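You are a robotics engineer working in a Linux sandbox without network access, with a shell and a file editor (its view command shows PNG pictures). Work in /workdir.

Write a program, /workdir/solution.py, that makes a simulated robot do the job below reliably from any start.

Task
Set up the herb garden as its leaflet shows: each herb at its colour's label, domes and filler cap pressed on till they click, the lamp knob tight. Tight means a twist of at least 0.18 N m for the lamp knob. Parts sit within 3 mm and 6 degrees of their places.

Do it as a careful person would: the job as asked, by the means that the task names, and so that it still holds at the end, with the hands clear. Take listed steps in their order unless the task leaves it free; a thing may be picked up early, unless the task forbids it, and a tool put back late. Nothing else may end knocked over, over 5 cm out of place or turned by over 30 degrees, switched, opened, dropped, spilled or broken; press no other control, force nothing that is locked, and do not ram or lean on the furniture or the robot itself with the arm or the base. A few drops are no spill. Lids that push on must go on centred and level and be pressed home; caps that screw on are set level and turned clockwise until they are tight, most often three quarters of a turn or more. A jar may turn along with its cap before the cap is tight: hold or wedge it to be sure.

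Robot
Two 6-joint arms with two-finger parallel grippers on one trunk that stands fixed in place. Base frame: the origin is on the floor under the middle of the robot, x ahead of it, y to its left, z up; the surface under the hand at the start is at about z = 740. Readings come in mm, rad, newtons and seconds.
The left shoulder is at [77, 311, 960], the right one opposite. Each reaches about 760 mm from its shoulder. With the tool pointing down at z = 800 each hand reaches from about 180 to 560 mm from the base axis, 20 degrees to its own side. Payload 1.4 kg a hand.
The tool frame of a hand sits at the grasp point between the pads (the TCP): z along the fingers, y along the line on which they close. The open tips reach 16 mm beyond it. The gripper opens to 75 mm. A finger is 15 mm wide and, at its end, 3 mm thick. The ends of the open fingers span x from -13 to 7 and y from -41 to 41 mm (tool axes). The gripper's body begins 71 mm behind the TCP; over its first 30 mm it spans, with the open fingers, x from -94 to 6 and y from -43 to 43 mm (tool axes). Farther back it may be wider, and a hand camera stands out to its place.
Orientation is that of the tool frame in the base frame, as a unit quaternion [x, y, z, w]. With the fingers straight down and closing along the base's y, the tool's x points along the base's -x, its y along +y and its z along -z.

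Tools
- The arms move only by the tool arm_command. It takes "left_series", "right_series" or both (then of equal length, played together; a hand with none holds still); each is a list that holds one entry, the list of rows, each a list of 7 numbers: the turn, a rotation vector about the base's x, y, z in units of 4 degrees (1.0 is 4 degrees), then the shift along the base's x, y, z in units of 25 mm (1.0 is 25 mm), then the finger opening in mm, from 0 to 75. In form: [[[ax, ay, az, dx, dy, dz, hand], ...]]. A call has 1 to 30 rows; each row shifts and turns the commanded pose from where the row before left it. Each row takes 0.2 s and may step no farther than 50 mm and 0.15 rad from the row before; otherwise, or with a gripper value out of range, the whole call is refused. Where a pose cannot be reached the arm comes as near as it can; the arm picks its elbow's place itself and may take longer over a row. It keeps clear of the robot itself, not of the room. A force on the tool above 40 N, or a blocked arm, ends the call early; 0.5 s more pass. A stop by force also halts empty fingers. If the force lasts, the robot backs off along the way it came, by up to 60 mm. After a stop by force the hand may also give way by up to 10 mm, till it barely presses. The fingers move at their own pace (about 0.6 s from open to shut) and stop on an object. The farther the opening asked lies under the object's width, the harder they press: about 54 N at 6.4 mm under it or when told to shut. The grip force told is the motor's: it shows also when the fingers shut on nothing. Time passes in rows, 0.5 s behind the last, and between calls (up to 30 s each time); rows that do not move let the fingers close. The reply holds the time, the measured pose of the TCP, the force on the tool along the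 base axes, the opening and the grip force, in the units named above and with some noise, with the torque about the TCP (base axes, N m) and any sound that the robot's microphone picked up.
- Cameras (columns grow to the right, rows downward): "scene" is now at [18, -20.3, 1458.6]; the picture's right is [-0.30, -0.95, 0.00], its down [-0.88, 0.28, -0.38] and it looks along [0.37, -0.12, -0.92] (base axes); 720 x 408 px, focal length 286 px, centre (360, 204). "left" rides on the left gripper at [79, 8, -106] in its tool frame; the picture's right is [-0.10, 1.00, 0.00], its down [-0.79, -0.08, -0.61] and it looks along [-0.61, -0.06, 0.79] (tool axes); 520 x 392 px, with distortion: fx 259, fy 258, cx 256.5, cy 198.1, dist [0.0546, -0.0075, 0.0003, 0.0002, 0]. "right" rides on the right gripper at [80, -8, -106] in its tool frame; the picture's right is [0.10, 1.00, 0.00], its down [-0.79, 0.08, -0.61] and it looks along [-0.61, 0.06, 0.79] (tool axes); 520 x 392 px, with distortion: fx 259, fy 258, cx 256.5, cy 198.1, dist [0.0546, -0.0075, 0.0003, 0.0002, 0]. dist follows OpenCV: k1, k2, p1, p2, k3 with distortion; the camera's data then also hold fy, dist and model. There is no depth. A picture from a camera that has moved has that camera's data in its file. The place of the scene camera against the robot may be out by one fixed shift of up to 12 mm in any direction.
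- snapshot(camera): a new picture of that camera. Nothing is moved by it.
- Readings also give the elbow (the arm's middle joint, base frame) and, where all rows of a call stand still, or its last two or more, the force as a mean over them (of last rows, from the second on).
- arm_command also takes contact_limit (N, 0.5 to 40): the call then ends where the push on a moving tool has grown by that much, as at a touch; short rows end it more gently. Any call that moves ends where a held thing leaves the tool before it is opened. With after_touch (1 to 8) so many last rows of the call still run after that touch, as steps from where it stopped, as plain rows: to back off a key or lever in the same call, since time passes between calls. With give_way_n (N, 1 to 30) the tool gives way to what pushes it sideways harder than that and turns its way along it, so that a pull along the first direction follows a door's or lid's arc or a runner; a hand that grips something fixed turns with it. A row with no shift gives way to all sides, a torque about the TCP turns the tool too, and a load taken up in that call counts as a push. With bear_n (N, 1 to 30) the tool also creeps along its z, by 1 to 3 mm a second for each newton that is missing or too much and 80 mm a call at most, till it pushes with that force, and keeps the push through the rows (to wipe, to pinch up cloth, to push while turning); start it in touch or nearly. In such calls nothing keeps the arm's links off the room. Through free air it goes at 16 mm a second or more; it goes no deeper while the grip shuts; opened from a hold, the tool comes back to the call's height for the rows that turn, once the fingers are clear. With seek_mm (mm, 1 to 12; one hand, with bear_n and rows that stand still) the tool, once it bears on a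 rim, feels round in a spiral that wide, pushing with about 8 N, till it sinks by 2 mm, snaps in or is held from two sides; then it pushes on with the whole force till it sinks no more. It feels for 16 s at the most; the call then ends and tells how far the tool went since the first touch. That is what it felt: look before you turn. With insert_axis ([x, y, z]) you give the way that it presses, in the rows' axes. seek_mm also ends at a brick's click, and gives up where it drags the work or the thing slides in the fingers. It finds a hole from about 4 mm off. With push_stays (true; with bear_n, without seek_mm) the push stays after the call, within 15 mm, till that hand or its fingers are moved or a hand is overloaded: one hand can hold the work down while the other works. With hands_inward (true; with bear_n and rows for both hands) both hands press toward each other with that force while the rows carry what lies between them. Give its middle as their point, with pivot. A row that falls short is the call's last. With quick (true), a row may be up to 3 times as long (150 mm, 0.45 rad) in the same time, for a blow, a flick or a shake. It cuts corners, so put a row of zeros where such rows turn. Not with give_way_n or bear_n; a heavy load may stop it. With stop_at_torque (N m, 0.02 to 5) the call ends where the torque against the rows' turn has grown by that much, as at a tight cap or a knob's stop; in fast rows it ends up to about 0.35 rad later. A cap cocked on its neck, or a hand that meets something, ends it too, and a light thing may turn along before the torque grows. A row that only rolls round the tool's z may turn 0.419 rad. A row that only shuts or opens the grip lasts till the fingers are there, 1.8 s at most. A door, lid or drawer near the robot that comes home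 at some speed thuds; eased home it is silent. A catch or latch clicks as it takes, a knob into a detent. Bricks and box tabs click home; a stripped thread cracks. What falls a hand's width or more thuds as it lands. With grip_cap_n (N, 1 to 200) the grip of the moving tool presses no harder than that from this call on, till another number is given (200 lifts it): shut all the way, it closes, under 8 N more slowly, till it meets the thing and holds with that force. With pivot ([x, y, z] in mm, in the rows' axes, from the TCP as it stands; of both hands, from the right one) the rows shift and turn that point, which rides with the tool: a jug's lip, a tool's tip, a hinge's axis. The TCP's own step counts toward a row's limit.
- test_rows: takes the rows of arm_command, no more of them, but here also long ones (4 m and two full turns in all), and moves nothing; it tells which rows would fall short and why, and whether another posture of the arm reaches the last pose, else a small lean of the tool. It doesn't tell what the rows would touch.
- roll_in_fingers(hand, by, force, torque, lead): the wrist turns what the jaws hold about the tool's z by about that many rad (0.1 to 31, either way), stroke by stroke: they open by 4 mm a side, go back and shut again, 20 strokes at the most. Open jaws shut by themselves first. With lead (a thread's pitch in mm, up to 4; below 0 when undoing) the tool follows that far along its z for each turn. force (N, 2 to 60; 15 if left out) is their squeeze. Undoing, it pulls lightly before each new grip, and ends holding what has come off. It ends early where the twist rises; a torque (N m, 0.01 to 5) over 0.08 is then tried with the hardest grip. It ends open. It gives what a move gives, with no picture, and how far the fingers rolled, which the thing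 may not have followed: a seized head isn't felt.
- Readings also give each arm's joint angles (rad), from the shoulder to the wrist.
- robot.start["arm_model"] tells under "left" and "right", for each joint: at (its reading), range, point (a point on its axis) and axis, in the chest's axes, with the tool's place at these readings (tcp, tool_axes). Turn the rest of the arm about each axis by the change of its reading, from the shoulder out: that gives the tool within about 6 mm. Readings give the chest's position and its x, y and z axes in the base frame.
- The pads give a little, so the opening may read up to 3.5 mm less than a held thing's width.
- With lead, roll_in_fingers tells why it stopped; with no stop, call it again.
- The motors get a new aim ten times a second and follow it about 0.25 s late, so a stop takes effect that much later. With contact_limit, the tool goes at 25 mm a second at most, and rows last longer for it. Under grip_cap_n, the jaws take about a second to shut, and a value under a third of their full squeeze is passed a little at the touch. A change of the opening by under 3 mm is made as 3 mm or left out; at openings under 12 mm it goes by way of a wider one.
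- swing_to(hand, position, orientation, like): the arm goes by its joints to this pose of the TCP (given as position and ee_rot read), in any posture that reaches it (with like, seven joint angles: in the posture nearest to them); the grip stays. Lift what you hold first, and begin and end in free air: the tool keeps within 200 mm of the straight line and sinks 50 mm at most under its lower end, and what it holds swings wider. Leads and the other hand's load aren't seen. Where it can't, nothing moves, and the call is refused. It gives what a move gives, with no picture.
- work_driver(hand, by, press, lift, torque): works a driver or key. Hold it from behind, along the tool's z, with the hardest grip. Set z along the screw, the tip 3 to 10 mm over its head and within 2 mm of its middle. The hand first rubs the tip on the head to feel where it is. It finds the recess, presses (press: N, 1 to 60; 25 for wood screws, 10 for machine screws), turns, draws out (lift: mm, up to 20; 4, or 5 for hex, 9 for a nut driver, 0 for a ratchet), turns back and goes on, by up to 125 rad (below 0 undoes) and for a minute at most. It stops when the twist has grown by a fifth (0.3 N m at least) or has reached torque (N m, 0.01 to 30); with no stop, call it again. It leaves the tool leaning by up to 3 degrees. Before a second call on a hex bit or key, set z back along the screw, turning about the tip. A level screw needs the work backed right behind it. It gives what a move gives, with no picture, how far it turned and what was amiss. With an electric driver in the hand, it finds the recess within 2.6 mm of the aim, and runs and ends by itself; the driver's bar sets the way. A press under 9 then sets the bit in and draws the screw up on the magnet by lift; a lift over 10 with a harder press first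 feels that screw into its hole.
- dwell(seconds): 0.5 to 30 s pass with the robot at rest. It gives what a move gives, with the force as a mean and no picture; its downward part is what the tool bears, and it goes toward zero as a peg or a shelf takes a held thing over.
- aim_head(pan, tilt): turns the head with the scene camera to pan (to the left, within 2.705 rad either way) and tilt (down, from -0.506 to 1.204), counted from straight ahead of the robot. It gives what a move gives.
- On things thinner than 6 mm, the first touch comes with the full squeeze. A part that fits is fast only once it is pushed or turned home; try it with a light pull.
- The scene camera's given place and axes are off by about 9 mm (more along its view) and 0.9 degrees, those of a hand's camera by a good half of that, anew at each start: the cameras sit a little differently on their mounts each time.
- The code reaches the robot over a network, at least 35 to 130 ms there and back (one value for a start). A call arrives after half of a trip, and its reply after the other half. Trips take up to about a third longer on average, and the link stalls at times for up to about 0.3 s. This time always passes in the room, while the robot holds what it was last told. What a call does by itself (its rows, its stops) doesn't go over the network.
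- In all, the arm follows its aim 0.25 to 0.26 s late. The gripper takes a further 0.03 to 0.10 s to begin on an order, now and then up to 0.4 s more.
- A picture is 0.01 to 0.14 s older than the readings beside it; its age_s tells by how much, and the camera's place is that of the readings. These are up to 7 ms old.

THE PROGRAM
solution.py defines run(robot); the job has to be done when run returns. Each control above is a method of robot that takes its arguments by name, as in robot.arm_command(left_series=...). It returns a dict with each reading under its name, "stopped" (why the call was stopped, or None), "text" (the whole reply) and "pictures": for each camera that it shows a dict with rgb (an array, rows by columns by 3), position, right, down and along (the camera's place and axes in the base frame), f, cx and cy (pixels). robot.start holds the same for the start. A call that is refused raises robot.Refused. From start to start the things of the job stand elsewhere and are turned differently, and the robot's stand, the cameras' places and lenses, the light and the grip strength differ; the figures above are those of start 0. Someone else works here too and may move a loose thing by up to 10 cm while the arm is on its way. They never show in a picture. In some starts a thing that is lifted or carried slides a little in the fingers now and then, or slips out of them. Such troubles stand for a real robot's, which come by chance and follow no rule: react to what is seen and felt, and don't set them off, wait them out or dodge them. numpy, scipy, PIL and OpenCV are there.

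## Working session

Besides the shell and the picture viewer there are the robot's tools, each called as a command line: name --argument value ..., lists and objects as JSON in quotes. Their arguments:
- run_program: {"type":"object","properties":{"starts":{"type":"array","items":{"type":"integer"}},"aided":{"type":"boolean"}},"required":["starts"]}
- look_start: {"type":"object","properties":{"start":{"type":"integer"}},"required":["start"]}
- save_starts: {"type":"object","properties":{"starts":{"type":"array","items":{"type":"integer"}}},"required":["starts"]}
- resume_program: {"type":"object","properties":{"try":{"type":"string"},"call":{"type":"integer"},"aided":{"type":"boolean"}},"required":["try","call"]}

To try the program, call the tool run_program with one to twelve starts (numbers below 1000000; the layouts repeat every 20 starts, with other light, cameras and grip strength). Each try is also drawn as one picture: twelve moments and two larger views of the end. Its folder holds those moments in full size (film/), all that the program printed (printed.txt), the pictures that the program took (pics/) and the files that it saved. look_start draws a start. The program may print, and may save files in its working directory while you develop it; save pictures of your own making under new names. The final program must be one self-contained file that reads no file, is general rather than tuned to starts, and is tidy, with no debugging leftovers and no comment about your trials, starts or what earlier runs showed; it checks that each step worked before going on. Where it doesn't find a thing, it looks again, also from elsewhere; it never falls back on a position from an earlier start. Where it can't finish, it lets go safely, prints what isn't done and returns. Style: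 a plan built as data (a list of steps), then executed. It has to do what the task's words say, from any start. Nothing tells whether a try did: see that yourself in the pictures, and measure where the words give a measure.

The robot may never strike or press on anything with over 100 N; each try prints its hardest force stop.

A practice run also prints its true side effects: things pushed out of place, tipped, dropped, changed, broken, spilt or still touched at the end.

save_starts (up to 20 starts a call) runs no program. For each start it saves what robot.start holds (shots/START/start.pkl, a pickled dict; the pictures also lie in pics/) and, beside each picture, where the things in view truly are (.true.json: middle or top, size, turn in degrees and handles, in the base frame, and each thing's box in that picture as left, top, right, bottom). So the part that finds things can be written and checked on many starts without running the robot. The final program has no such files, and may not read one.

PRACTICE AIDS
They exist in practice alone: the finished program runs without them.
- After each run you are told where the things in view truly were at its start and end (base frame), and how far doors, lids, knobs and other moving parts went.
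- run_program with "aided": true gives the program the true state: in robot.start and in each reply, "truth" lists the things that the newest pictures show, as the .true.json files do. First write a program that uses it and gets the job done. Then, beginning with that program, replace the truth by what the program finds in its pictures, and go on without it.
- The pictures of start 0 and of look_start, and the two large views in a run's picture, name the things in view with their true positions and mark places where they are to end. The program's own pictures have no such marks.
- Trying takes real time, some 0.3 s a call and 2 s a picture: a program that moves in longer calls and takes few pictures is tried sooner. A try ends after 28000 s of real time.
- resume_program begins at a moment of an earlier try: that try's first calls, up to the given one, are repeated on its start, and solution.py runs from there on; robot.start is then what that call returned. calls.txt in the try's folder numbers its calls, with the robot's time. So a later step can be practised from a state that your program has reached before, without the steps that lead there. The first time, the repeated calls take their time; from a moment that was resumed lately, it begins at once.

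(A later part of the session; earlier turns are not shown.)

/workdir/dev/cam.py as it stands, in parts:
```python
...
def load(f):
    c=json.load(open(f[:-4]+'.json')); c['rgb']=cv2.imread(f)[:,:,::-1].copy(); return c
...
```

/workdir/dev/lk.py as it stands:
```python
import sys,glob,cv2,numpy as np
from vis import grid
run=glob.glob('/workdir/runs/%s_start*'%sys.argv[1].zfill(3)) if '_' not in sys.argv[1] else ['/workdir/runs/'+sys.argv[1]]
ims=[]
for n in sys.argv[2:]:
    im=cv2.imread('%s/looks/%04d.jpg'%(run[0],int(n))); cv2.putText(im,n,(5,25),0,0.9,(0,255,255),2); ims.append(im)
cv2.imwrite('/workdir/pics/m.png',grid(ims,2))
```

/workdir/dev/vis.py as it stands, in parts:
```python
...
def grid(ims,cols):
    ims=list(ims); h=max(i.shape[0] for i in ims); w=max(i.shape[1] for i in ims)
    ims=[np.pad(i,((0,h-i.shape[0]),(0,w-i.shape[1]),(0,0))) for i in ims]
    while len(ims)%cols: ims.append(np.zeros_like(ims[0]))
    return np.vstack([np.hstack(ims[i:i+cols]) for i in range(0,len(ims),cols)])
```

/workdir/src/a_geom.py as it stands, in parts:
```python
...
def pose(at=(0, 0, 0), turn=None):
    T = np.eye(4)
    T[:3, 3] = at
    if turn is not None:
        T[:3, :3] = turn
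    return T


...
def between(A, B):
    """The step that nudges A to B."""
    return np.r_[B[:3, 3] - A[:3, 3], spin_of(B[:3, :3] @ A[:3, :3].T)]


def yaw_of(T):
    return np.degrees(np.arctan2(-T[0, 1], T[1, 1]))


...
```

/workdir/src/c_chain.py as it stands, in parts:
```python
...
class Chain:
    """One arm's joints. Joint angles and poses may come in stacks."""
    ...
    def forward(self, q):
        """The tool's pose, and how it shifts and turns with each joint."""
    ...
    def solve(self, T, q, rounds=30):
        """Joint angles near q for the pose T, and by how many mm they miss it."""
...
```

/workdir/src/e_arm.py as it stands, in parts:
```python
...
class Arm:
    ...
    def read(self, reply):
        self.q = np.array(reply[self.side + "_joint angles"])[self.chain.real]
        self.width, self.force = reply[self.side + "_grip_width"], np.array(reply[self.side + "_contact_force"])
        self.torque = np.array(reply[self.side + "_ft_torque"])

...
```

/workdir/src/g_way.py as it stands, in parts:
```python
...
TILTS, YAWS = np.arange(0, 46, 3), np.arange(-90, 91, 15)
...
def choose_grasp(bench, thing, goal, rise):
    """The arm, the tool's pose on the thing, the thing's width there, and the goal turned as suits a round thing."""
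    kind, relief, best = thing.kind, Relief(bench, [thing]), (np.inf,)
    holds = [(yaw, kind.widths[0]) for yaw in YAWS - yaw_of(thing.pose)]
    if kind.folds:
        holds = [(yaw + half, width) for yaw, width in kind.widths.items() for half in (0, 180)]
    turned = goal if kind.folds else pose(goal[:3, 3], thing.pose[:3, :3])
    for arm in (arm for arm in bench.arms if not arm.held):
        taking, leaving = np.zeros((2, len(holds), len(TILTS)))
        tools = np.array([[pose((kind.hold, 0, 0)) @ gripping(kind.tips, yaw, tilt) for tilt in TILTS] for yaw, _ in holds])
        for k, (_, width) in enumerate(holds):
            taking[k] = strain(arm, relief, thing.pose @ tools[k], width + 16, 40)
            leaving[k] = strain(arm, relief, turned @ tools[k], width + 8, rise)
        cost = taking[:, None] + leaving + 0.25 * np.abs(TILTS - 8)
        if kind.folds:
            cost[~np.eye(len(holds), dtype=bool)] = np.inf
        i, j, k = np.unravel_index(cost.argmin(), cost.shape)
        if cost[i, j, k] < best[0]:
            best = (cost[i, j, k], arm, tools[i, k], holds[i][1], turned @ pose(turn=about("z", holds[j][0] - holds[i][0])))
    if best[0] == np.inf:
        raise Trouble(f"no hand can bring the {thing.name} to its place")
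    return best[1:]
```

```bash
cd /workdir; python - <<'E'
p='src/g_way.py'; s=open(p).read()
s=s.replace('''    holds = [(yaw, kind.widths[0]) for yaw in YAWS - yaw_of(thing.pose)]
    if kind.folds:
        holds = [(yaw + half, width) for yaw, width in kind.widths.items() for half in (0, 180)]
''','''    turns = (0, 180) if kind.folds else YAWS - yaw_of(thing.pose)
    holds = [(yaw + turn, width) for yaw, width in kind.widths.items() for turn in turns]
''')
open(p,'w').write(s)
E
cd dev; python t20.py | head -2
```

```text
tank left tilt 24 yaw -90 -> -90 w 4 room [16.] [16.] 0.2s
deck right tilt 24 yaw -0 -> -0 w 12 room [16.] [16.] 0.2s
```

run_program --starts '[0]' --aided true

```text
start 0: the program ran to its end; ended at 560 s after 480 calls; force stops 0; side effects: hg filler is still touched; picture: runs/013_start0/film.png
truly, at the start (base frame, mm): water pump middle [510.0, 265.0, 771.0], turned -90.0 degrees; pump filter middle [510.0, 191.0, 766.0], turned -90.0 degrees; grow deck middle [393.0, -40.0, 763.0], turned -90.0 degrees; grow basket middle [434.0, 265.0, 773.0], turned -90.0 degrees; basil plug middle [357.0, 118.0, 777.0], turned -90.0 degrees; grow basket middle [434.0, 191.0, 773.0], turned -90.0 degrees; dill plug middle [417.0, 118.0, 777.0], turned -90.0 degrees; grow basket middle [362.0, 265.0, 773.0], turned -90.0 degrees; thyme plug middle [477.0, 118.0, 777.0], turned -90.0 degrees; grow basket middle [362.0, 191.0, 773.0], turned -90.0 degrees; chive plug middle [537.0, 118.0, 777.0], turned -90.0 degrees; lamp mast middle [617.0, 125.0, 833.0], turned -90.0 degrees; grow lamp middle [570.0, -280.0, 762.0], turned -90.0 degrees; filler cap middle [582.0, 265.0, 759.0], turned -90.0 degrees; grow dome middle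 [360.0, -215.0, 767.0], turned -90.0 degrees; grow dome middle [360.0, -297.0, 767.0], turned -90.0 degrees
truly, at the end (base frame, mm): water pump middle [393.0, -15.0, 777.0], turned -90.0 degrees; pump filter middle [393.0, -62.0, 777.0], turned -90.0 degrees; grow deck middle [419.0, -19.0, 818.0], turned -89.0 degrees; basil plug middle [357.0, 118.0, 777.0], turned -90.0 degrees; dill plug middle [417.0, 118.0, 777.0], turned -90.0 degrees; thyme plug middle [477.0, 118.0, 777.0], turned -90.0 degrees; grow basket middle [362.0, 191.0, 773.0], turned -90.0 degrees; chive plug middle [537.0, 118.0, 777.0], turned -90.0 degrees; lamp mast middle [617.0, 125.0, 833.0], turned -90.0 degrees; grow lamp middle [570.0, -280.0, 762.0], turned -90.0 degrees; filler cap middle [373.0, -15.0, 830.0], turned -120.0 degrees; grow dome middle [360.0, -215.0, 767.0], turned -90.0 degrees; grow dome middle [360.0, -297.0, 767.0], turned -90.0 degrees; grow dome middle [440.0, -215.0, 767.0], turned -90.0 degrees; grow dome middle [440.0, -297.0, 767.0], turned -90.0 degrees; garden tank middle [408.0, -37.0, 778.0], turned -90.0 degrees
 placed filter [-0.2 -0.6  3.9  0.2  1.2  0.2]
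 placed pump [ 0.2  0.1 -0.1  0.3  0.3 -0. ]
 placed deck [ 1.3 -1.2  1.7 -0.2 -0.5  2.4]
Traceback (most recent call last):
  File "/workdir/dev/harness.py", line 72, in main
    f(B,*a)
    ~^^^^^^
  File "/workdir/src/i_job.py", line 29, in build
    lower(bench, arm, tank, seat, depth, within)
    ~~~~~^^^^^^^^^^^^^^^^^^^^^^^^^^^^^^^^^^^^^^^
  File "/workdir/src/h_skills.py", line 86, in lower
    raise Trouble(f"the {part.name} does not go in")
e_arm.Trouble: the cap does not go in
calls 480 clock 560 real 985
```

```bash
cd /workdir; tail -n +8 runs/013_start0/log.txt | sed 's/servo<//; s/<build//; s/<make_room//; s/ F\[[^]]*\]//; s/  */ /g; s/\[ /[/g; s/ \]/]/g' | cut -c1-250 | head -75
```

```text
40 75s take l tcp[494.5 -38. 827.5] fix[-0.4 -1. 0.2 -0.1 -0. 0.] w20.3 | tank 0.72/872 d[-0.3 -0.5 0.]
46 81s take l tcp[493.6 -37.2 800.2] fix[-1.4 -1.5 0.5 0.2 0. -0.2] w20.3 | tank 0.81/903 d[-0. -0. 0.]
48 82s take<draw_tank l tcp[494.2 -37.7 800.3] fix[-0. -0. -0.6 0.1 0.1 0.1] w3.9 | tank 0.83/882 d[0. -0.1 0.1]
51 86s draw_tank l tcp[428. -34.7 799.5] fix[3.2 0.5 -0.4 -0.4 -0.4 0.5] w3.9 | tank 0.85/864 sl[-0. 0.1 -0.1 -0.1 0. -0.] rel[0. 0. 0.][-0. -0. 0.]
53 89s draw_tank l tcp[363.3 -34.3 801.9] fix[0.7 1. 1.1 0.7 0. -0.1] w3.9 | tank 0.81/861 sl[-0.1 0.1 -0.2 -0.3 -0.4 -0.2] rel[0. 0. 0.][-0. 0. -0.]
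55 91s draw_tank l tcp[332.1 -35.5 801.8] fix[0.1 -0. -0.5 0.3 -0. -0.2] w3.9 | tank 0.86/855 sl[-0.2 -0.2 0.3 0.3 0.1 0.3] rel[0. 0. 0.][-0. 0. -0.]
59 96s draw_tank l tcp[330.7 -32.4 824.7] fix[-1.3 0.9 -2.2 -0.5 0.3 -0.7] w14.8 | tank 0.77/845 d[-0.7 -0.2 -0.6]
63 109s lower r tcp[574.3 -39. 840.5] fix[0. 0. 0. 0. 0. 0.] w9.6 | deck 0.68/993 sl[0. -0. -0. 0.2 -0. 0.] rel[177.7 2.1 64.6][0.1 0.5 -0.] E:dec[8. 7.1 2.8]
66 112s lower r tcp[572.2 -41. 776.] fix[-1.8 -0.6 -2.8 -0.9 0.5 -1.] w9.6 | deck 0.68/731 sl[-0.1 0.1 -0. -0.1 -0.2 0.1] rel[175.6 -0.5 0.][-0.9 0.4 -1.] E:dec[4.9 5.9 0.3]
68 114s lower r tcp[571.7 -40.8 775.7] fix[-1.5 1.7 0.2 0.5 0.3 0.7] w9.6 | deck 0.69/724 sl[-0. -0.1 0. 0. 0. -0.] rel[175. 0.2 -0.3][0. 0.6 0.4] E:dec[4.4 5.2 -0.1]
71 117s make_room<main r tcp[576.7 -38.6 802.2] fix[0.3 -0.7 -0.3 0.2 -0. -0.4] w20.5 | deck 0.81/673 d[-0.3 0. -0.] E:dec[4. 5.3 0.9]
== STEP 1 call 71 ['filter', (0, -24, 5.5)]
74 129s take l tcp[508.7 188.5 820.7] fix[-0.7 -2.6 4.7 -0.8 -0.6 0.8] w29.9 | filter 0.97/79 d[0.1 -0. 0.9] E:fil[2.6 -0.9 -2.8]
76 130s take l tcp[509.5 189.2 808.9] fix[0.2 -0.2 0.5 -0.1 -0.1 -0.] w29.9 | filter 0.98/83 d[-0.2 -0. 0.] E:fil[2.4 -0.9 -2.8]
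78 132s take l tcp[509.1 189.3 781.3] fix[0.5 -0.1 -0.1 0. -0. -0.] w29.9 | filter 0.84/96 d[-0.4 0.1 -0.] E:fil[2.1 -0.8 -2.8]
80 135s take l tcp[507. 190.3 776.9] fix[-0.3 0.4 -0.9 0. 0.1 0.1] w13.8 | filter 0.78/63 d[-0.4 0.4 -0.] E:fil[2.7 -0.6 -2.8]
83 143s lower l tcp[394.2 -61.9 806.] fix[0.9 1.5 -3.8 0.4 -0.1 -0.1] w13.8 | tank 0.84/1254 d[-1.7 0.4 0.2] | filter 0.80/64 sl[-1.1 0. 1.2 -0.1 -0.3 0.] rel[2.7 -23.1 28.1][0.5 -0.2 -0.3] E:fil[4. -0.9 -4.7]
87 147s lower l tcp[390.8 -63. 798.4] fix[-0.7 -0.6 -0.3 0.1 0.1 -0.] w13.8 | tank 0.86/1247 d[0.2 -0.1 0.] | filter 0.67/65 sl[0.8 0.1 -0.5 -0. 0. 0.] rel[-1.9 -24.1 20.9][0.4 0. -0.1] E:fil[3.7 -0.8 -3.9]
93 152s lower l tcp[391.9 -63.5 800.4] fix[-0.9 0.1 -0.8 0.1 -0. -0.3] w13.8 | tank 0.86/1242 d[-0.1 0.3 -0.1] | filter 0.78/62 sl[-1.1 -0. 0.8 -0.1 -0.9 -0.] rel[0.8 -25.1 22.3][0. -1.2 -0.] E:fil[4.8 -0.5 -4.5]
99 157s lower l tcp[390.9 -62.7 796.7] fix[-0.9 -0.7 0.3 0. 0. -0.1] w13.8 | tank 0.85/1249 d[-0.1 0.1 -0.] | filter 0.84/64 sl[1.2 0. -0.8 -0. 0.8 -0.] rel[-2.1 -24.5 19.1][0.1 1. -0.1] E:fil[3.5 0.2 -4.7]
105 163s lower l tcp[393.5 -61. 799.1] fix[1.5 0.5 1.7 -0.3 -0.1 0.] w13.8 | tank 0.84/1256 d[0.1 0.3 -0.] | filter 0.80/62 sl[-1.2 0. 0.7 -0. -0.8 0.] rel[2.2 -23. 21.1][0.1 -1. -0.1] E:fil[4.4 -0. -4.7]
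111 168s lower l tcp[391.8 -62.8 800.4] fix[-1. -0.1 -1.2 0.3 0. 0.1] w13.8 | tank 0.85/1253 d[-0. -0.3 0.] | filter 0.67/63 sl[-0.1 -0.1 0.2 0. 0.1 -0.] rel[0.1 -24.6 22.1][-0.1 0. 0.] E:fil[4.5 0.1 -4.7]
113 170s lower l tcp[392.4 -62.6 791.5] fix[0.6 0.3 0.6 -0. -0. -0.2] w13.8 | tank 0.87/1255 d[0.3 0.4 -0.1] | filter 0.81/50 sl[0.3 0. -0.2 0. 0.3 0.] rel[0.2 -24.9 13.3][-0.2 0.3 0.] E:fil[4.9 0.3 -4.4]
115 172s lower l tcp[393.2 -61.8 786.8] fix[0.9 0.8 0.2 -0.1 0.1 -0.] w13.8 | tank 0.85/1192 d[0.2 0.5 -0.1] | filter 0.76/46 sl[0.1 0. -0.1 0. -0.1 0.] rel[0.8 -24.7 8.8][-0.3 -0.1 0.] E:fil[4.6 1.1 -5.]
117 174s lower l tcp[393.2 -61.5 786.8] fix[0.2 0.8 -0.4 0.1 0.1 -0.] w13.8 | tank 0.86/1188 d[0.1 0.3 -0.1] | filter 0.76/47 sl[0.1 -0. -0.1 0. 0. -0.] rel[0.7 -24.7 8.9][-0.4 -0. 0.] E:fil[4.6 1.4 -4.9]
119 175s lower l tcp[393.2 -61.3 786.8] fix[0.6 1. 0.5 -0. 0. 0.1] w13.8 | tank 0.85/1189 d[0. 0.1 -0.] | filter 0.78/47 sl[0.1 -0. -0.1 0. 0. -0.] rel[0.6 -24.7 9.][-0.4 0. 0.] E:fil[4.5 1.5 -4.8]
122 179s build<main l tcp[392.2 -62. 809.9] fix[-1.7 -2. -1.5 0.1 -0.1 0.2] w24.7 | tank 0.86/1346 d[-0.8 -1.5 0.3] | filter 0.95/73 rel[-0.2 -24.6 9.4][0.2 1.2 0.2] E:fil[3.4 -0. -4.4]
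== STEP 2 call 122 ['pump', (0, 22, 5.5)]
124 184s take l tcp[509.9 260. 829.2] fix[0.9 -3.4 6.2 -0.6 -0.4 -0.1] w55.9 | pump 0.96/130 d[-0.1 -0.2 0.] E:pum[2.6 -0.7 -2.8]
126 185s take l tcp[510.5 264.1 818.1] fix[-0.1 0.2 0. -0.1 -0. 0.] w55.9 | pump 0.95/138 d[0.1 0. -0.3] E:pum[2.7 -0.7 -2.8]
128 188s take l tcp[509.8 264.8 778.8] fix[0.6 0.5 -0.5 -0. 0. 0.1] w55.9 | pump 0.93/172 d[-0.1 -0. 0.1] E:pum[2.6 -0.7 -2.8]
130 190s take l tcp[509.3 265.3 775.9] fix[-0.3 0.2 -0.6 0. 0.1 0.] w39.5 | pump 0.84/144 d[-0.2 0.2 0.] E:pum[2.4 -0.7 -2.8]
133 198s lower l tcp[395.6 -15.5 814.7] fix[1.1 1.1 -3.5 0.6 -0.3 0.2] w39.5 | tank 0.88/1241 d[-0.5 -0.8 0.2] | pump 0.75/153 sl[-0.7 0. 0.5 0.1 -0.7 -0.] rel[2.4 23.9 38.4][1.1 0.3 -179.8] E:pum[3.2 -1.4 -4.3]
139 204s lower l tcp[392.7 -16.9 793.6] fix[-0.1 -1. -0.2 0. -0.1 -0.2] w39.5 | tank 0.86/1179 d[0.2 0.1 -0.] | pump 0.67/155 sl[1.4 -0. -0.6 0.1 1.4 -0.1] rel[-2.7 22.3 17.6][-2.6 0.1 -179.9] E:pum[2.3 -0.8 -3.1]
145 209s lower l tcp[396.1 -18.1 793.8] fix[0.7 1.2 -0.4 -0. 0.2 0.1] w39.5 | tank 0.85/1212 d[0. 0.1 -0.] | pump 0.66/153 sl[-1.3 0. 0.3 0. -1.7 0.1] rel[3. 20.9 17.9][-2.9 0.4 179.9] E:pum[3.7 -1. -3.9]
151 215s lower l tcp[392.4 -18. 793.9] fix[-1.5 -0.9 -0.3 0.1 -0. -0.3] w39.5 | tank 0.88/1137 d[-0.1 -0.1 -0.] | pump 0.67/155 sl[1.2 0. -0.2 0. 1.6 -0.1] rel[-2.8 21.3 17.8][-2.4 0.1 -179.9] E:pum[3.1 -0.8 -4.]
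155 218s lower l tcp[395.6 -16.6 794.9] fix[1. 0.9 -0.5 -0. 0. 0.2] w39.5 | tank 0.84/1209 d[0.1 0. 0.1] | pump 0.63/153 sl[-1.3 -0. 0.3 -0. -1.5 0.1] rel[2.5 22.6 18.8][-2.5 -0.1 180.] E:pum[3.2 -0.6 -3.9]
161 223s lower l tcp[391.2 -16.8 796.7] fix[-0.7 -1.1 1.1 -0. -0.1 -0.] w39.5 | tank 0.85/1162 d[0. -0.1 -0.] | pump 0.62/154 sl[-0. -0. 0.1 0. 0.1 0.] rel[-2.8 22.5 20.4][0.3 -0.3 179.9] E:pum[3.6 -0.7 -3.3]
163 226s lower l tcp[394.5 -16.6 785.6] fix[0. -0.7 0.2 -0.1 -0.1 -0.2] w39.5 | tank 0.84/1151 d[0.1 0.2 -0.] | pump 0.60/122 sl[-0.1 -0. 0.1 -0.1 0. 0.] rel[0.6 22.3 9.2][0. -0.1 179.9] E:pum[4. -0.6 -3.6]
165 227s lower l tcp[395. -16.9 781.4] fix[0.8 0.8 -0.5 0. 0.1 0.1] w39.5 | tank 0.85/1152 d[0.2 0.1 -0.] | pump 0.63/118 sl[0.3 0.1 -0.4 -0.1 0.1 0.1] rel[0.7 22. 5.4][0.2 -0.1 179.9] E:pum[3.3 -0.9 -3.4]
168 231s build<main l tcp[395.9 -18.4 812.4] fix[-1.3 0.3 -0.7 0.2 -0. 0.1] w50.7 | tank 0.85/1409 d[-0.5 -0.3 0.] | pump 0.91/124 rel[0.2 22.1 5.4][0.5 -0.5 180.] E:pum[2.3 -1.1 -3.4]
== STEP 3 call 168 ['deck', (0, 0, 49.4)]
171 243s take r tcp[572.3 -52.7 812.9] fix[-1.3 -5.4 0.6 0.1 -0. -0.3] w27.6 | deck 0.84/647 d[-1.7 4. -1.1] E:dec[2.7 2.6 0.9]
173 245s take r tcp[568.6 -45.1 801.2] fix[-2.3 -1.1 0.6 0. -0.1 0.1] w27.6 | deck 0.79/721 d[-0.9 -0.9 0.] E:dec[1.8 1.7 0.9]
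179 251s take r tcp[569.5 -43.6 775.7] fix[0.3 -0.3 -0.9 0. 0. -0.1] w27.6 | deck 0.74/738 d[-0.4 -0.4 -0.1] E:dec[1.4 1.3 0.9]
182 253s take r tcp[569.2 -42.8 777.7] fix[0.1 1.4 0.4 0. -0. 0.1] w27.6 | deck 0.73/738 d[-0. 0.1 -0.] E:dec[1.3 1.4 0.9]
185 255s take r tcp[567.2 -43.7 775.8] fix[-0.4 0.9 -0.1 0. -0. 0.1] w27.6 | deck 0.73/722 d[0.1 -0.1 -0.] E:dec[1.4 1.3 0.9]
187 256s take r tcp[567.2 -43.8 776.] fix[-0.8 1.1 -0.2 0.1 0.1 0.2] w27.6 | deck 0.74/723 d[-0. 0.1 -0.] E:dec[1.4 1.4 0.9]
190 259s take r tcp[568. -43.9 775.8] fix[-0. -0.1 -0.5 -0. 0.1 -0.1] w27.6 | deck 0.73/726 d[-0. 0.2 -0.1] E:dec[1.4 1.6 0.9]
192 260s take r tcp[568.4 -44.2 775.8] fix[0.3 -0.1 0.3 0. -0.1 0.] w9.6 | deck 0.74/740 d[0.1 0. 0.] E:dec[1.5 0.8 -0.1]
195 266s lower r tcp[392.6 -39.3 846.] fix[0. 0. 0. 0. 0. 0.] w9.6 | tank 0.16/270 d[2.4 1.1 1.7] | deck 0.67/993 sl[0.1 0.2 -0. -0.2 0.4 0.3] rel[-4.1 -1.2 69.9][-0.2 1.3 -2.] E:dec[-12.3 -10.3 -5.9]
201 274s lower r tcp[397.8 -36.8 838.5] fix[0. 0. 0. 0. 0. 0.] w9.6 | tank 0.19/280 d[-2.2 1.2 -0.3] | deck 0.70/991 sl[-0. -0. 0. 0. -0. -0.1] rel[4.2 0.2 62.5][0.1 -0.3 0.3] E:dec[-11.8 -11.6 -5.3]
207 281s lower r tcp[392.5 -38. 836.1] fix[0. 0. 0. 0. 0. 0.] w9.6 | tank 0.16/299 d[2.4 1.1 0.2] | deck 0.68/991 sl[-0. -0. -0. 0. -0. -0.] rel[-3.8 -2.1 60.][-0.3 0.3 -0.1] E:dec[-12.2 -11.9 -5.8]
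213 287s lower r tcp[395.1 -37.1 834.3] fix[0. 0. 0. 0. 0. 0.] w9.6 | tank 0.23/294 d[0.5 -0.2 -1.] | deck 0.68/993 sl[0. -0. -0. 0. 0. -0.] rel[-1.7 -0.9 58.3][-0.2 0.3 1.1] E:dec[-11.6 -13. -6.5]
216 291s lower r tcp[396.9 -35.8 836.2] fix[0. 0. 0. 0. 0. 0.] w9.6 | tank 0.13/294 d[1.1 1.8 1.1] | deck 0.71/992 sl[0. -0. 0. 0. 0. -0.] rel[-0.9 -1.4 60.2][0.1 0.1 -1.1] E:dec[-11.7 -12.7 -6.6]
221 297s lower r tcp[397.4 -34.5 836.5] fix[0. 0. 0. 0. 0. 0.] w9.6 | tank 0.11/292 d[0.6 0.6 -0.1] | deck 0.71/994 sl[-0. -0. 0. 0. -0. -0.] rel[-0.9 -0.7 60.4][-0.1 -0.1 0.2] E:dec[-12.2 -12.4 -6.3]
223 301s lower r tcp[398.7 -34.2 828.6] fix[0. 0. 0. 0. 0. 0.] w9.6 | tank 0.32/215 d[1.4 2.5 -0.5] | deck 0.68/995 sl[0. -0. -0. 0. 0. -0.] rel[-1.2 -2.8 52.6][0.2 0.1 0.5] E:dec[-12. -13. -5.2]
225 303s lower r tcp[401.4 -31.7 826.9] fix[0. 0. 0. 0. 0. 0.] w9.6 | tank 0.30/221 d[0.8 0.8 -0.5] | deck 0.67/991 sl[-0. -0. 0. 0. -0. -0.] rel[1. -1.3 50.9][0. -0.4 0.6] E:dec[-12.2 -11.6 -5.9]
227 306s lower r tcp[403.1 -30.9 827.2] fix[0. 0. 0. 0. 0. 0.] w9.6 | tank 0.29/231 d[0.8 1.1 -0.4] | deck 0.66/991 sl[0. -0. -0. 0. 0. -0.] rel[1.8 -1.7 51.2][-0.2 -0.3 0.4] E:dec[-12.5 -10.9 -4.5]
229 309s lower r tcp[403.1 -30. 827.] fix[0. 0. 0. 0. 0. 0.] w9.6 | tank 0.25/171 d[1.1 1.3 -1.3] | deck 0.69/991 sl[-0. -0. -0. 0. -0. -0.] rel[0.8 -2.1 51.][-0.2 -0.4 1.6] E:dec[-12.5 -10.9 -4.8]
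232 314s build<main r tcp[405.7 -29.7 854.9] fix[-0.1 -2.3 3.6 1.5 0.1 0.1] w20.5 | tank 0.78/817 d[-0.4 -1.2 -0.8] | deck 0.80/777 rel[1.4 -1.2 51.1][-0.2 -0.5 2.4] E:dec[-12.4 -11.3 -2.7] E:dec[-12.4 -11.3 -2.7]
== STEP 4 call 232 ['cap', (-44, 0, 55.2)]
235 324s take l tcp[580.4 269.3 806.5] fix[-0.5 2. 6.4 -0.8 -0.1 -0.3] w41.6 | cap 0.93/43 d[0.5 0.2 0.] E:cap[3.6 -0.3 -2.8]
238 327s take l tcp[581.7 264.6 792.6] fix[-0.2 0.3 -0.3 0.1 -0. 0.] w41.6 | cap 0.91/47 d[0. 0.3 0.] E:cap[3.7 0. -2.8]
244 332s take l tcp[582.2 264.8 771.7] fix[-0.2 0.2 0.4 0.1 -0.1 0.2] w41.6 | cap 0.66/57 d[0. 0.4 0.] E:cap[3.7 0.4 -2.8]
246 335s take l tcp[582. 265.1 772.2] fix[-1.1 -0.6 -0.5 0.1 0.4 -0.2] w25.0 | cap 0.66/36 d[1.4 -1.2 0.] E:cap[5.1 0.6 -2.8]
249 344s lower l tcp[357.2 -25.9 869.3] fix[0. 0. 0. 0. 0. 0.] w25.0 | tank 0.17/878 d[1.2 1.1 2.1] | cap 0.72/39 sl[0.1 0.2 0.8 -0. -0.6 0.] rel[-45.2 -0.8 96.3][-0.2 -0.5 0.] E:dec[-11.1 -10.1 -2.7] E:cap[4.4 -0.7 -1.5]
255 350s lower l tcp[348. -38.9 833.3] fix[-10.4 -13.2 -4.1 -1.3 4.4 1.7] w25.0 | tank 0.61/909 d[0.7 0.7 0.1] | cap 0.69/40 sl[0.3 0.2 -0.3 0. -0.8 0.] rel[-57.3 -14.5 60.2][-1.9 3.5 -0.1] E:dec[-9.4 -8.5 -3.7] E:cap[-6.3 -12.5 -5.6]
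258 353s lower l tcp[352.4 -24.3 838.] fix[-7.1 0.6 0.1 2.4 -2.5 -0.9] w25.0 | tank 0.48/842 d[-3.9 -1.2 -0.8] | cap 0.87/39 sl[0.8 -0.1 -0.9 -0. -0.4 -0.] rel[-47.2 2.9 65.8][2.5 -3. -0.1] E:dec[-14.3 -10.6 -2.7] E:cap[-14.2 -12.3 -5.]
264 359s lower l tcp[357.1 -26.5 833.3] fix[0.3 -1.4 -2.9 0.6 -1.7 0.1] w25.0 | tank 0.57/884 d[-0.5 0.3 -0.1] | cap 0.95/39 sl[0.5 -0.1 -0.8 -0. -1.5 -0.] rel[-43.2 -0.2 61.7][-0. -2.9 -0.] E:dec[-14.8 -10.3 -2.7] E:cap[-13.7 -12.6 -8.1]
270 365s lower l tcp[355.6 -23.8 833.] fix[0.8 1.4 0.4 -0.2 0. -0.1] w25.0 | tank 0.52/901 d[-0.4 0.2 -0.3] | cap 0.79/39 sl[0.1 0.1 -0.4 0. -1. 0.] rel[-46. 2.3 61.6][-0.4 -0.4 0.] E:dec[-15.2 -10.1 -2.7] E:cap[-14.5 -11.6 -7.1]
275 369s lower l tcp[357.3 -25.9 834.4] fix[-0.3 0.1 -0.2 -0.1 0. -0.1] w25.0 | tank 0.51/923 d[-0.5 0.1 -0.1] | cap 0.95/39 sl[-0. -0. -0.1 -0. -0.5 0.] rel[-44. 0.2 63.2][-0.2 -0.4 0.] E:dec[-15.7 -10. -2.7] E:cap[-14.9 -11.6 -7.6]
277 371s lower l tcp[358.8 -26.5 832.4] fix[0.8 -0.1 1.8 -1.2 1.3 0.] w25.0 | tank 0.50/932 d[0.2 0.1 0.1] | cap 0.87/40 sl[0.1 0.1 -0.2 0. -0.4 0.] rel[-43.4 -0.8 61.4][-1.8 0.7 -0.] E:dec[-15.5 -9.9 -3.7] E:cap[-15. -11.3 -6.4]
284 378s lower l tcp[357.5 -25.8 833.9] fix[-1.4 1.5 -2.7 1.4 -1.2 -0.] w25.0 | tank 0.52/934 d[-1. 0. -0.2] | cap 0.78/40 sl[-0.3 0. 0.3 -0. -0.4 -0.] rel[-42.6 0.8 62.6][1.1 -1.6 -0.] E:dec[-16.5 -9.9 -2.7] E:cap[-15.5 -11. -7.2]
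287 380s lower l tcp[356.1 -28.1 836.6] fix[-0.7 -2. 0.9 -0.2 -0.2 -0.1] w25.0 | tank 0.52/942 d[-0.2 -0.2 -0.] | cap 0.91/40 sl[-0.3 0. 0.3 -0. -0.3 0.] rel[-44. -2.1 65.1][-0.3 -0.5 0.] E:dec[-16.7 -10. -2.7] E:cap[-16.1 -11.7 -7.6]
```

```bash
cd /workdir/dev; python lk.py 13 63 111 151 195 232 264
```

```text
(no output)
```

View /workdir/pics/m.png

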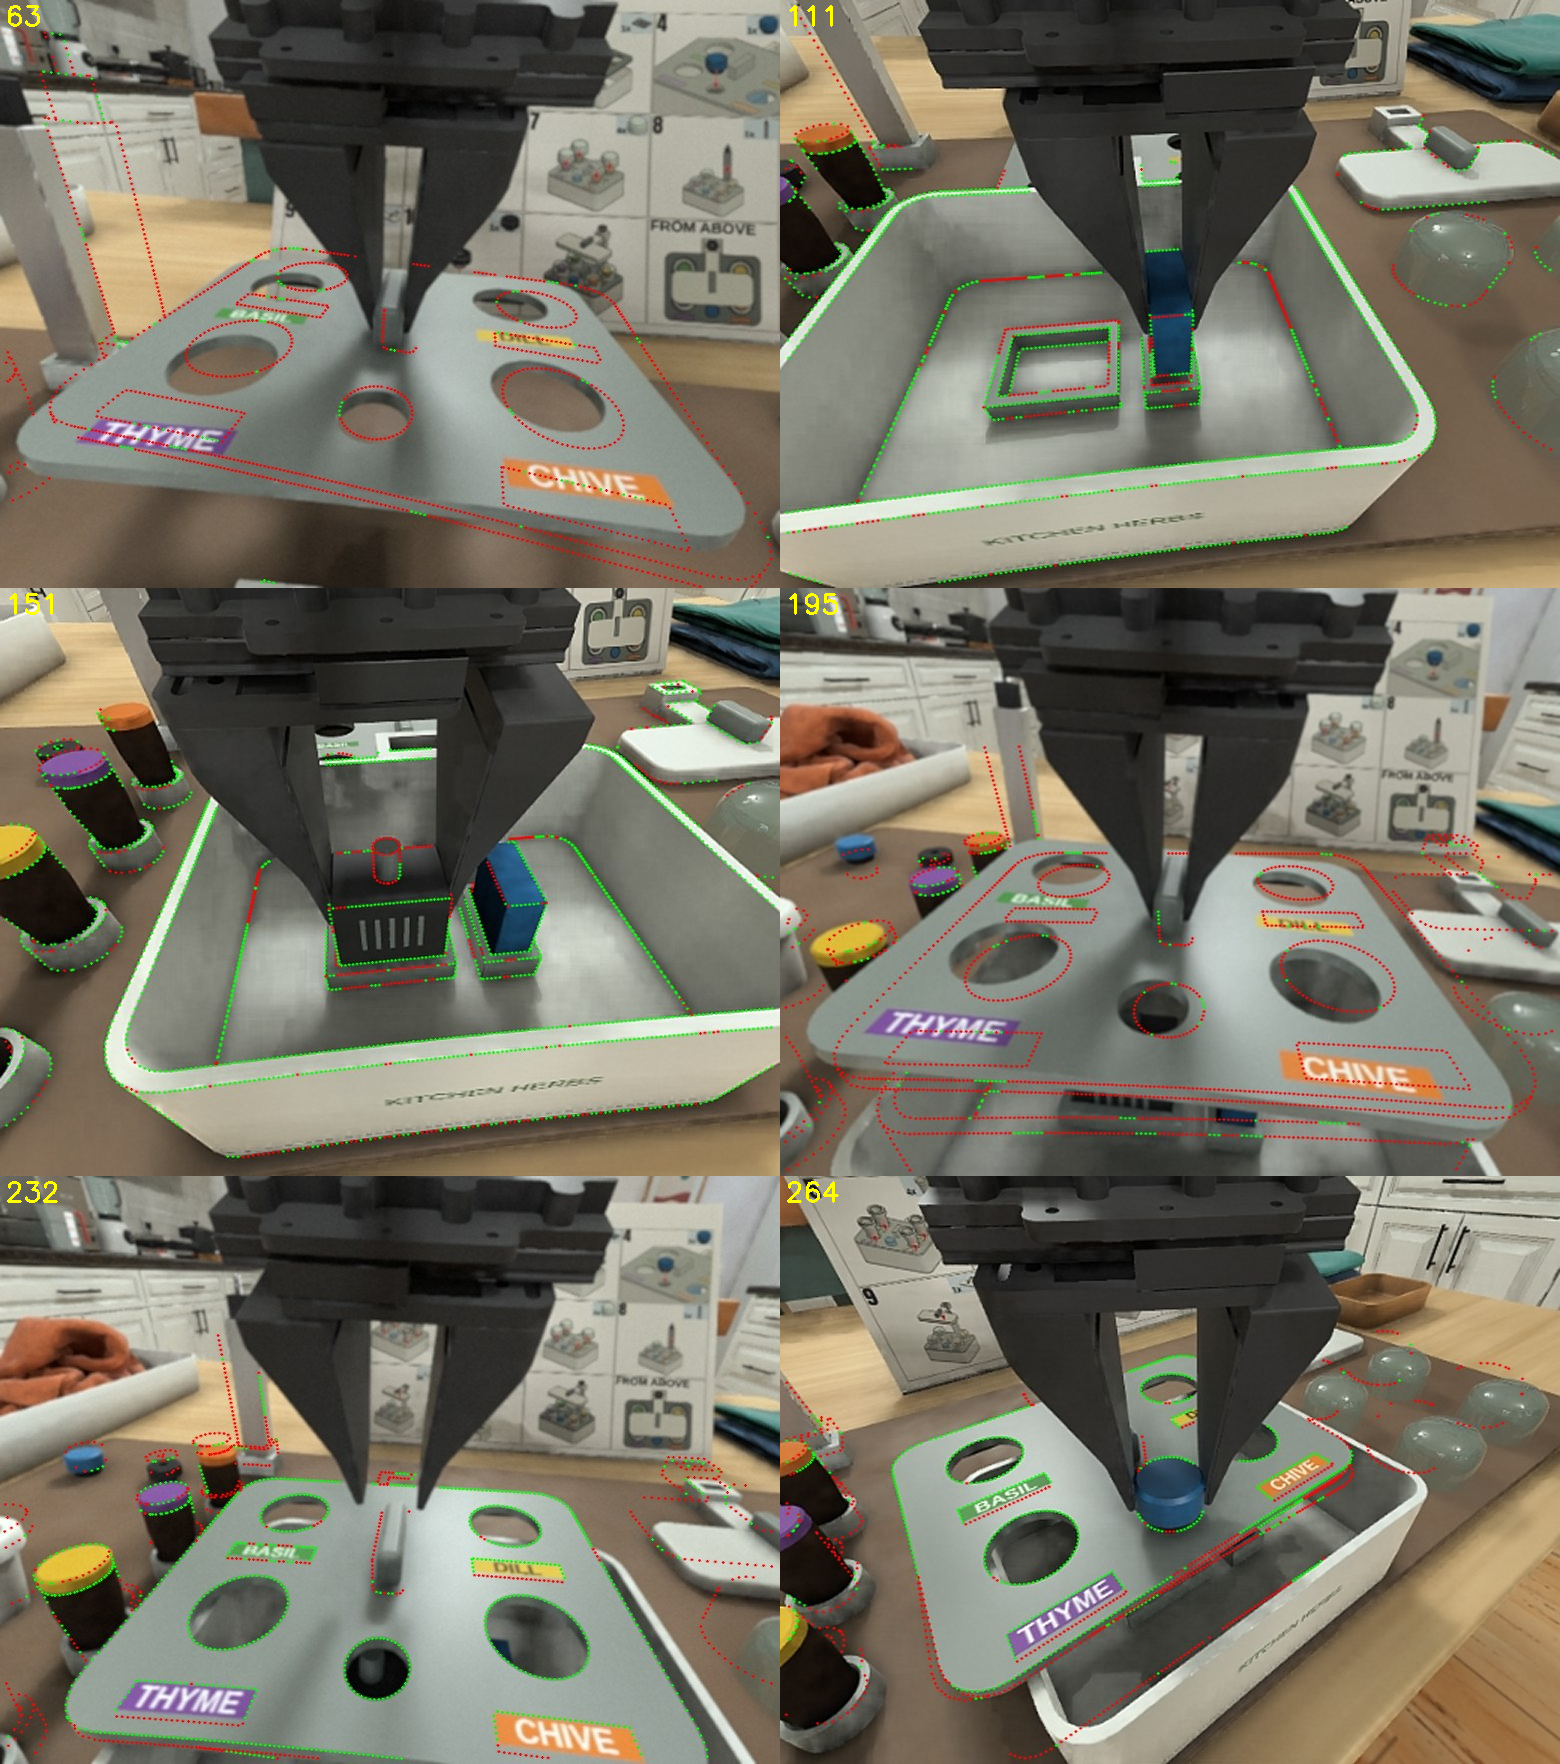

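```bash
cd /workdir/dev; cat > t21.py <<'E'
from vis import *
ims=[]
L={n:pickle.load(open(f'/workdir/runs/013_start0/looks/{n:04d}.pkl','rb')) for n in (130,133,139,145,151,155,161)}
for n in (130,139,145,151):
    im=np.asarray(L[n][0]['rgb'])[::-1,::-1,::-1][130:290,190:330]; im=cv2.resize(im,None,fx=3,fy=3,interpolation=cv2.INTER_CUBIC); im=(255*(im/255)**0.6).astype(np.uint8)
    for y in range(0,480,40): im[y,::4]=(0,255,255)
    ims.append(im)
for n in L:
    a=L[n][1]['arms'][0]; print(n,(a['q']*1000).round(1),(a['offset']*1000).round(1),a['way'],(a['lead'][1:]*1000).round().tolist())
r=pickle.load(open(f'/workdir/runs/013_start0/looks/0083.pkl','rb'))[0]['rgb']; r2=pickle.load(open(f'/workdir/runs/013_start0/looks/0059.pkl','rb'))[0]['rgb']
f=lambda r,x,y:cv2.resize(np.asarray(r)[::-1,::-1,::-1][y:y+80,x:x+140],None,fx=6,fy=6,interpolation=cv2.INTER_CUBIC)
cv2.imwrite('/workdir/pics/m.png',np.vstack([grid(ims,4),np.hstack([f(r,165,215),f(r2,200,200)])]))
E
python t21.py
```

```text
130 [  73.  911. 1309.  782. 1580.   61.] [  0.5  -5.5  17.  -21.9   2.    9.6] [ 1  1  1 -1  1 -1] [[1.0, 20.0, -8.0, 6.0, 4.0, -1.0], [-4.0, -8.0, -15.0, -0.0, -3.0, -7.0]]
133 [ 728.  880. 1187.  972. 1662.  705.] [  1.2   2.9  15.6 -25.2  13.5  12.3] [ 1  1  1 -1  1  1] [[2.0, 18.0, -9.0, 9.0, 8.0, -0.0], [-3.0, -12.0, -17.0, 2.0, -1.0, -5.0]]
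139 [ 728.  915. 1210.  927. 1649.  705.] [  3.4   4.9  12.4 -25.   14.8  11.3] [-1  1 -1  1 -1  1] [[2.0, 15.0, -12.0, 6.0, 8.0, 0.0], [-2.0, -13.0, -18.0, 1.0, -1.0, -5.0]]
145 [ 735.  899. 1236.  888. 1669.  707.] [ -0.3   6.2  11.6 -23.6  12.6  10.4] [ 1 -1  1 -1 -1 -1] [[0.0, 12.0, -6.0, 5.0, 4.0, 2.0], [-3.0, -16.0, -13.0, 0.0, -3.0, -4.0]]
151 [ 730.  916. 1204.  929. 1651.  709.] [  4.1   5.9  13.5 -23.8  14.4  10. ] [-1  1 -1  1  1  1] [[0.0, 14.0, -8.0, 7.0, 2.0, -1.0], [-4.0, -14.0, -16.0, 1.0, -3.0, -6.0]]
155 [ 733.  897. 1232.  899. 1670.  709.] [  1.    7.5  12.4 -24.   14.   10. ] [ 1 -1  1 -1  1  1] [[0.0, 14.0, -5.0, 4.0, 7.0, -1.0], [-4.0, -16.0, -13.0, -2.0, -0.0, -6.0]]
161 [ 730.  908. 1210.  935. 1651.  707.] [  3.8   5.6  11.5 -22.4  14.3  12.4] [ 1  1 -1  1  1 -1] [[-1.0, 18.0, -11.0, 7.0, 5.0, -0.0], [-5.0, -10.0, -20.0, -0.0, -5.0, -5.0]]
```

View /workdir/pics/m.png

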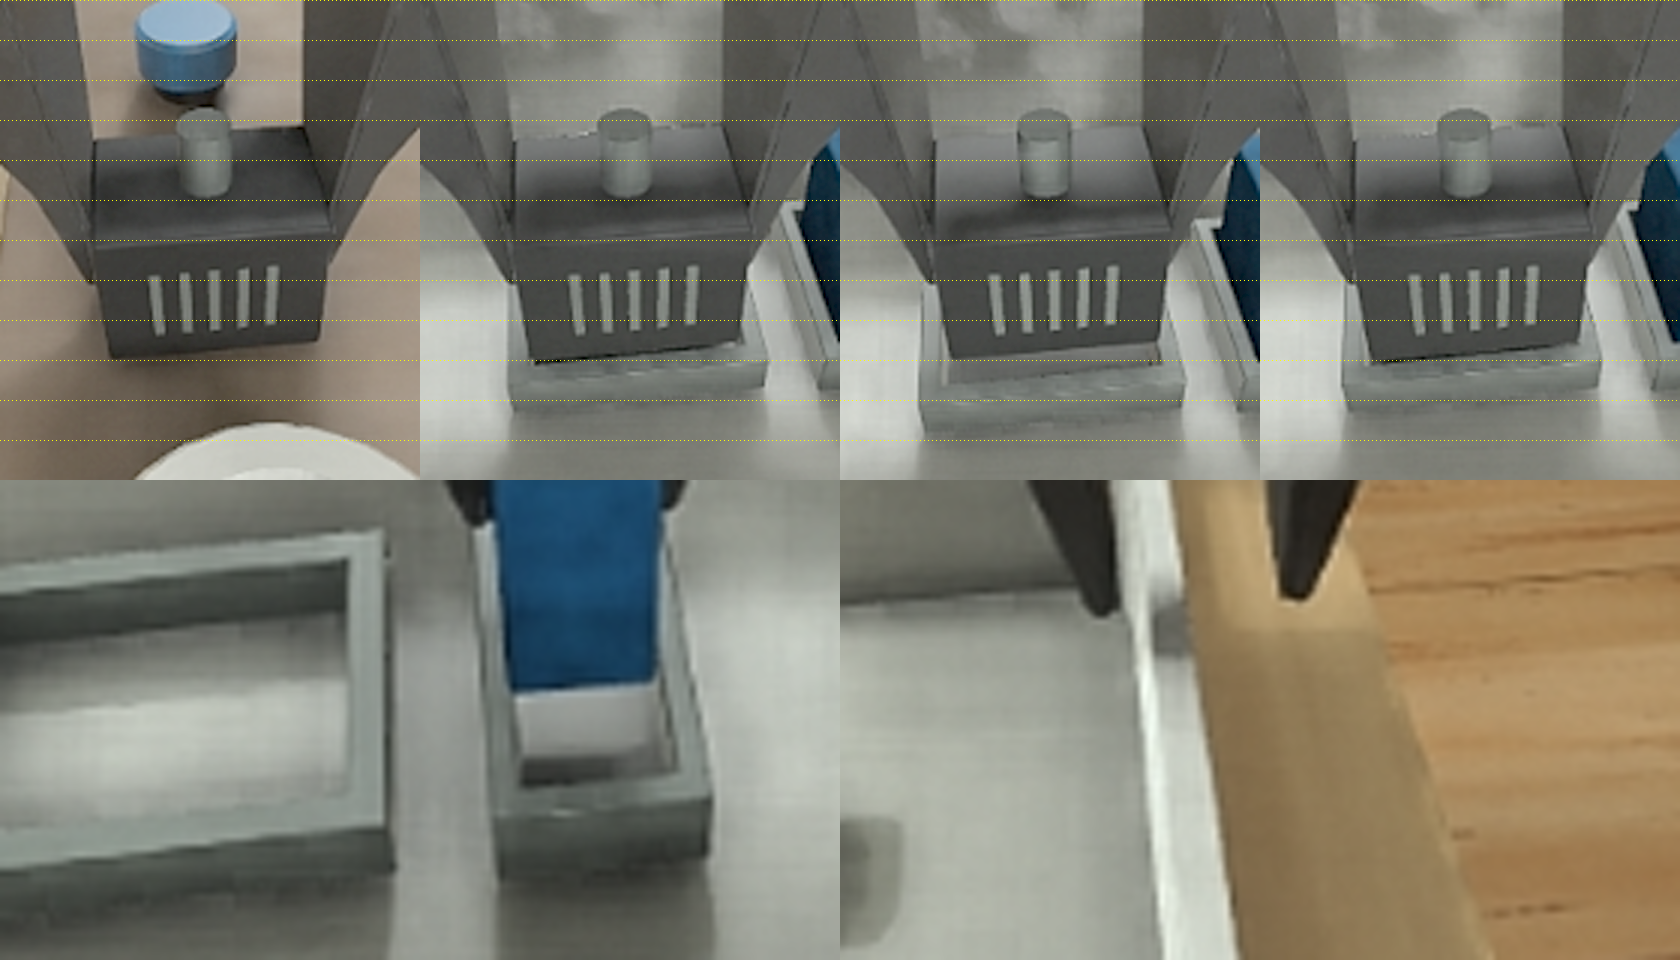

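```bash
cd /workdir/dev; cat > t22.py <<'E'
from vis import *
from f_bench import *
import glob
np.set_printoptions(precision=1,suppress=True,linewidth=170)
st=pickle.load(open('/workdir/runs/013_start0/start.pkl','rb'))
for side,k,ns in (('left',0,(38,46,51,55,59,74,78,83,122,124,130,133,168,235,244)),('right',1,(26,31,36,66,71,171,179,192))):
    C=Chain(st,side)
    for n in ns:
        try: S=pickle.load(open(f'/workdir/runs/013_start0/looks/{n:04d}.pkl','rb'))[1]
        except: continue
        a=S['arms'][k]; T=pose((-2.5,1,3))@C.forward(a['q']+a['offset'])[0]; R=C.forward(a['q'])[0]
        print(side,n,T[:3,3].round(),a['q'].round(2).tolist(),between(R,T)*np.repeat([1,57.3],3),a['offset']*1000,(C.solve(T,a['q'])[0]-a['q'])*1000)
E
python t22.py
```

```text
left 38 [494. -34. 836.] [0.62, 1.16, 0.6, 1.13, 1.23, -0.91] [ 0.5  3.  -2.5  0.6 -0.5  0.8] [ -1.4   5.6  10.  -18.6  16.4   8.6] [ -0.3 -19.7  47.6 -31.2  16.7   9.8]
left 46 [491. -36. 803.] [0.62, 1.16, 0.72, 1.01, 1.22, -0.92] [-1.8  0.8 -1.9  0.7 -0.4  0.6] [  4.5   6.4   5.8 -15.2  18.   11.5] [  5.7 -16.5  38.8 -25.7  18.3  12.7]
left 51 [426. -34. 803.] [0.7, 0.86, 1.3, 0.7, 1.24, -0.83] [ 1.4  1.4 -2.3  0.4 -0.8  1.2] [ -0.1   8.7   6.6 -27.9  19.6  16.7] [  1.7  -6.3  21.7 -28.6  20.1  18.4]
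left 55 [330. -34. 805.] [0.85, 0.61, 1.75, 0.47, 1.28, -0.7] [ 2.2  1.7 -0.8  1.1 -0.9  0.8] [  1.5  16.5 -13.2  -1.2  29.3   7.7] [ 4.5  2.6 -3.4  2.1 30.3 10.6]
left 59 [328. -31. 828.] [0.84, 0.57, 1.7, 0.57, 1.27, -0.7] [ 1.   2.5 -2.9  0.7 -0.7  0.1] [ -2.   14.8   0.2 -12.   15.7  -5.7] [ 1.   1.3  9.1 -8.2 16.5 -2.8]
left 74 [506. 189. 824.] [0.23, 0.87, 1.2, 0.92, 1.58, 0.22] [-1.6  1.9  1.   0.2 -0.7  0.7] [ -0.7  -6.9  20.5 -24.3   7.5  11.3] [ -1.6 -22.2  36.  -24.5   7.3  10.5]
left 78 [507. 190. 784.] [0.23, 0.94, 1.23, 0.83, 1.6, 0.22] [-1.1  1.6  1.5  0.1 -0.8  0.7] [ -0.8  -6.2  17.5 -24.    6.1  10.7] [ -1.6 -22.1  34.9 -25.5   6.    9.9]
left 83 [392. -61. 809.] [0.8, 1.06, 0.87, 1.12, 1.67, 0.77] [ 0.8  2.1 -3.4  0.1 -0.8  0.6] [ -2.7   1.1  22.4 -31.4  12.2   7.3] [ -0.5 -16.4  44.  -35.3  12.4   9.5]
left 122 [390. -61. 813.] [0.8, 1.05, 0.88, 1.12, 1.66, 0.78] [-0.5  2.1 -4.4  0.2 -0.7  0.4] [ -0.5   0.4  27.7 -33.3  12.6   5.9] [  1.6 -16.9  48.9 -36.9  12.8   8.1]
left 124 [507. 261. 832.] [0.08, 0.83, 1.24, 0.93, 1.58, 0.07] [-2.  -0.3  2.2  0.1 -0.7  0.4] [  3.  -10.1  21.  -23.6   3.4   9.4] [  1.3 -24.6  34.6 -22.8   3.1   7.7]
left 130 [507. 266. 779.] [0.07, 0.91, 1.31, 0.78, 1.58, 0.06] [-2.   0.6  1.4 -0.  -0.6  0.5] [  0.5  -5.5  17.  -21.9   2.    9.6] [ -1.2 -20.8  32.8 -22.5   1.7   7.8]
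left 133 [393. -14. 818.] [0.73, 0.88, 1.19, 0.97, 1.66, 0.7] [-0.7  1.1 -2.3  0.2 -0.8  0.7] [  1.2   2.9  15.6 -25.2  13.5  12.3] [  3.1 -12.   30.5 -25.   13.7  14.3]
left 168 [393. -17. 815.] [0.73, 0.9, 1.16, 0.98, 1.65, 0.7] [-1.7  0.7 -3.5  0.4 -0.8  0.6] [  4.3   4.7  16.8 -25.9  16.   12.7] [  6.3 -10.4  32.3 -26.1  16.2  14.6]
left 235 [578. 270. 810.] [0.06, 1.16, 0.71, 1.07, 1.57, 0.05] [-1.7  2.7  2.9 -0.  -0.4  0.4] [ -3.5  -9.3  19.  -17.1   0.4   3.1] [ -5.2 -31.   49.5 -25.8   0.    1.5]
left 244 [580. 266. 775.] [0.07, 1.22, 0.74, 0.98, 1.58, 0.06] [-2.3  3.2  3.1  0.2 -0.5  0.6] [ -3.2 -15.5  30.8 -23.8   5.3   6.8] [ -4.8 -37.5  62.4 -33.5   4.9   5.2]
right 26 [388. -38. 810.] [0.72, 0.55, 1.86, 0.36, 1.86, 0.66] [-3.8  3.3  3.4  1.5 -1.7 -0.6] [  7.6 -21.6  44.5 -57.3   7.4  17. ] [ 13.9 -31.6  46.1 -47.1   9.8  23. ]
right 31 [389. -41. 779.] [0.71, 0.64, 1.84, 0.34, 1.87, 0.65] [-4.4  4.8  3.3  1.5 -1.8 -0.3] [ 11.1 -20.2  44.4 -60.    6.7  16.4] [ 17.3 -30.8  47.5 -50.8   8.9  22.5]
right 66 [570. -40. 779.] [0.49, 1.21, 0.76, 0.79, 1.79, 0.44] [-1.5  8.7  1.7  0.2 -1.6 -1.4] [ 15.7  -1.2  13.1 -29.8  24.2  34.6] [ 19.5 -16.9  32.2 -32.3  25.7  38.2]
right 71 [574. -38. 805.] [0.48, 1.16, 0.76, 0.8, 1.78, 0.42] [-2.7  9.7  1.7  1.  -1.2 -1.1] [ 13.9  -8.   26.5 -37.8   9.4  33.2] [ 17.8 -22.6  43.1 -39.   11.1  36.7]
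right 171 [570. -52. 816.] [0.46, 1.24, 0.55, 1.0, 1.74, 0.4] [-3.   4.6  2.   0.9 -1.2 -1.5] [  5.9 -48.3 104.2 -76.6   6.9  32. ] [  9.6 -65.3 125.6 -80.5   8.2  35.5]
right 179 [567. -43. 779.] [0.48, 1.32, 0.52, 0.96, 1.75, 0.43] [-5.   3.3  2.2  1.  -1.3 -1.5] [   5.2  -75.8  159.9 -106.2    6.2   30.8] [   9.   -93.7  183.5 -111.3    7.5   34.4]
right 192 [566. -43. 779.] [0.48, 1.31, 0.54, 0.95, 1.76, 0.43] [-6.2  6.4  2.   1.1 -1.2 -1.2] [  10.3  -69.9  148.3 -100.4    3.8   31.9] [  14.1  -87.5  171.3 -105.2    5.1   35.5]
```

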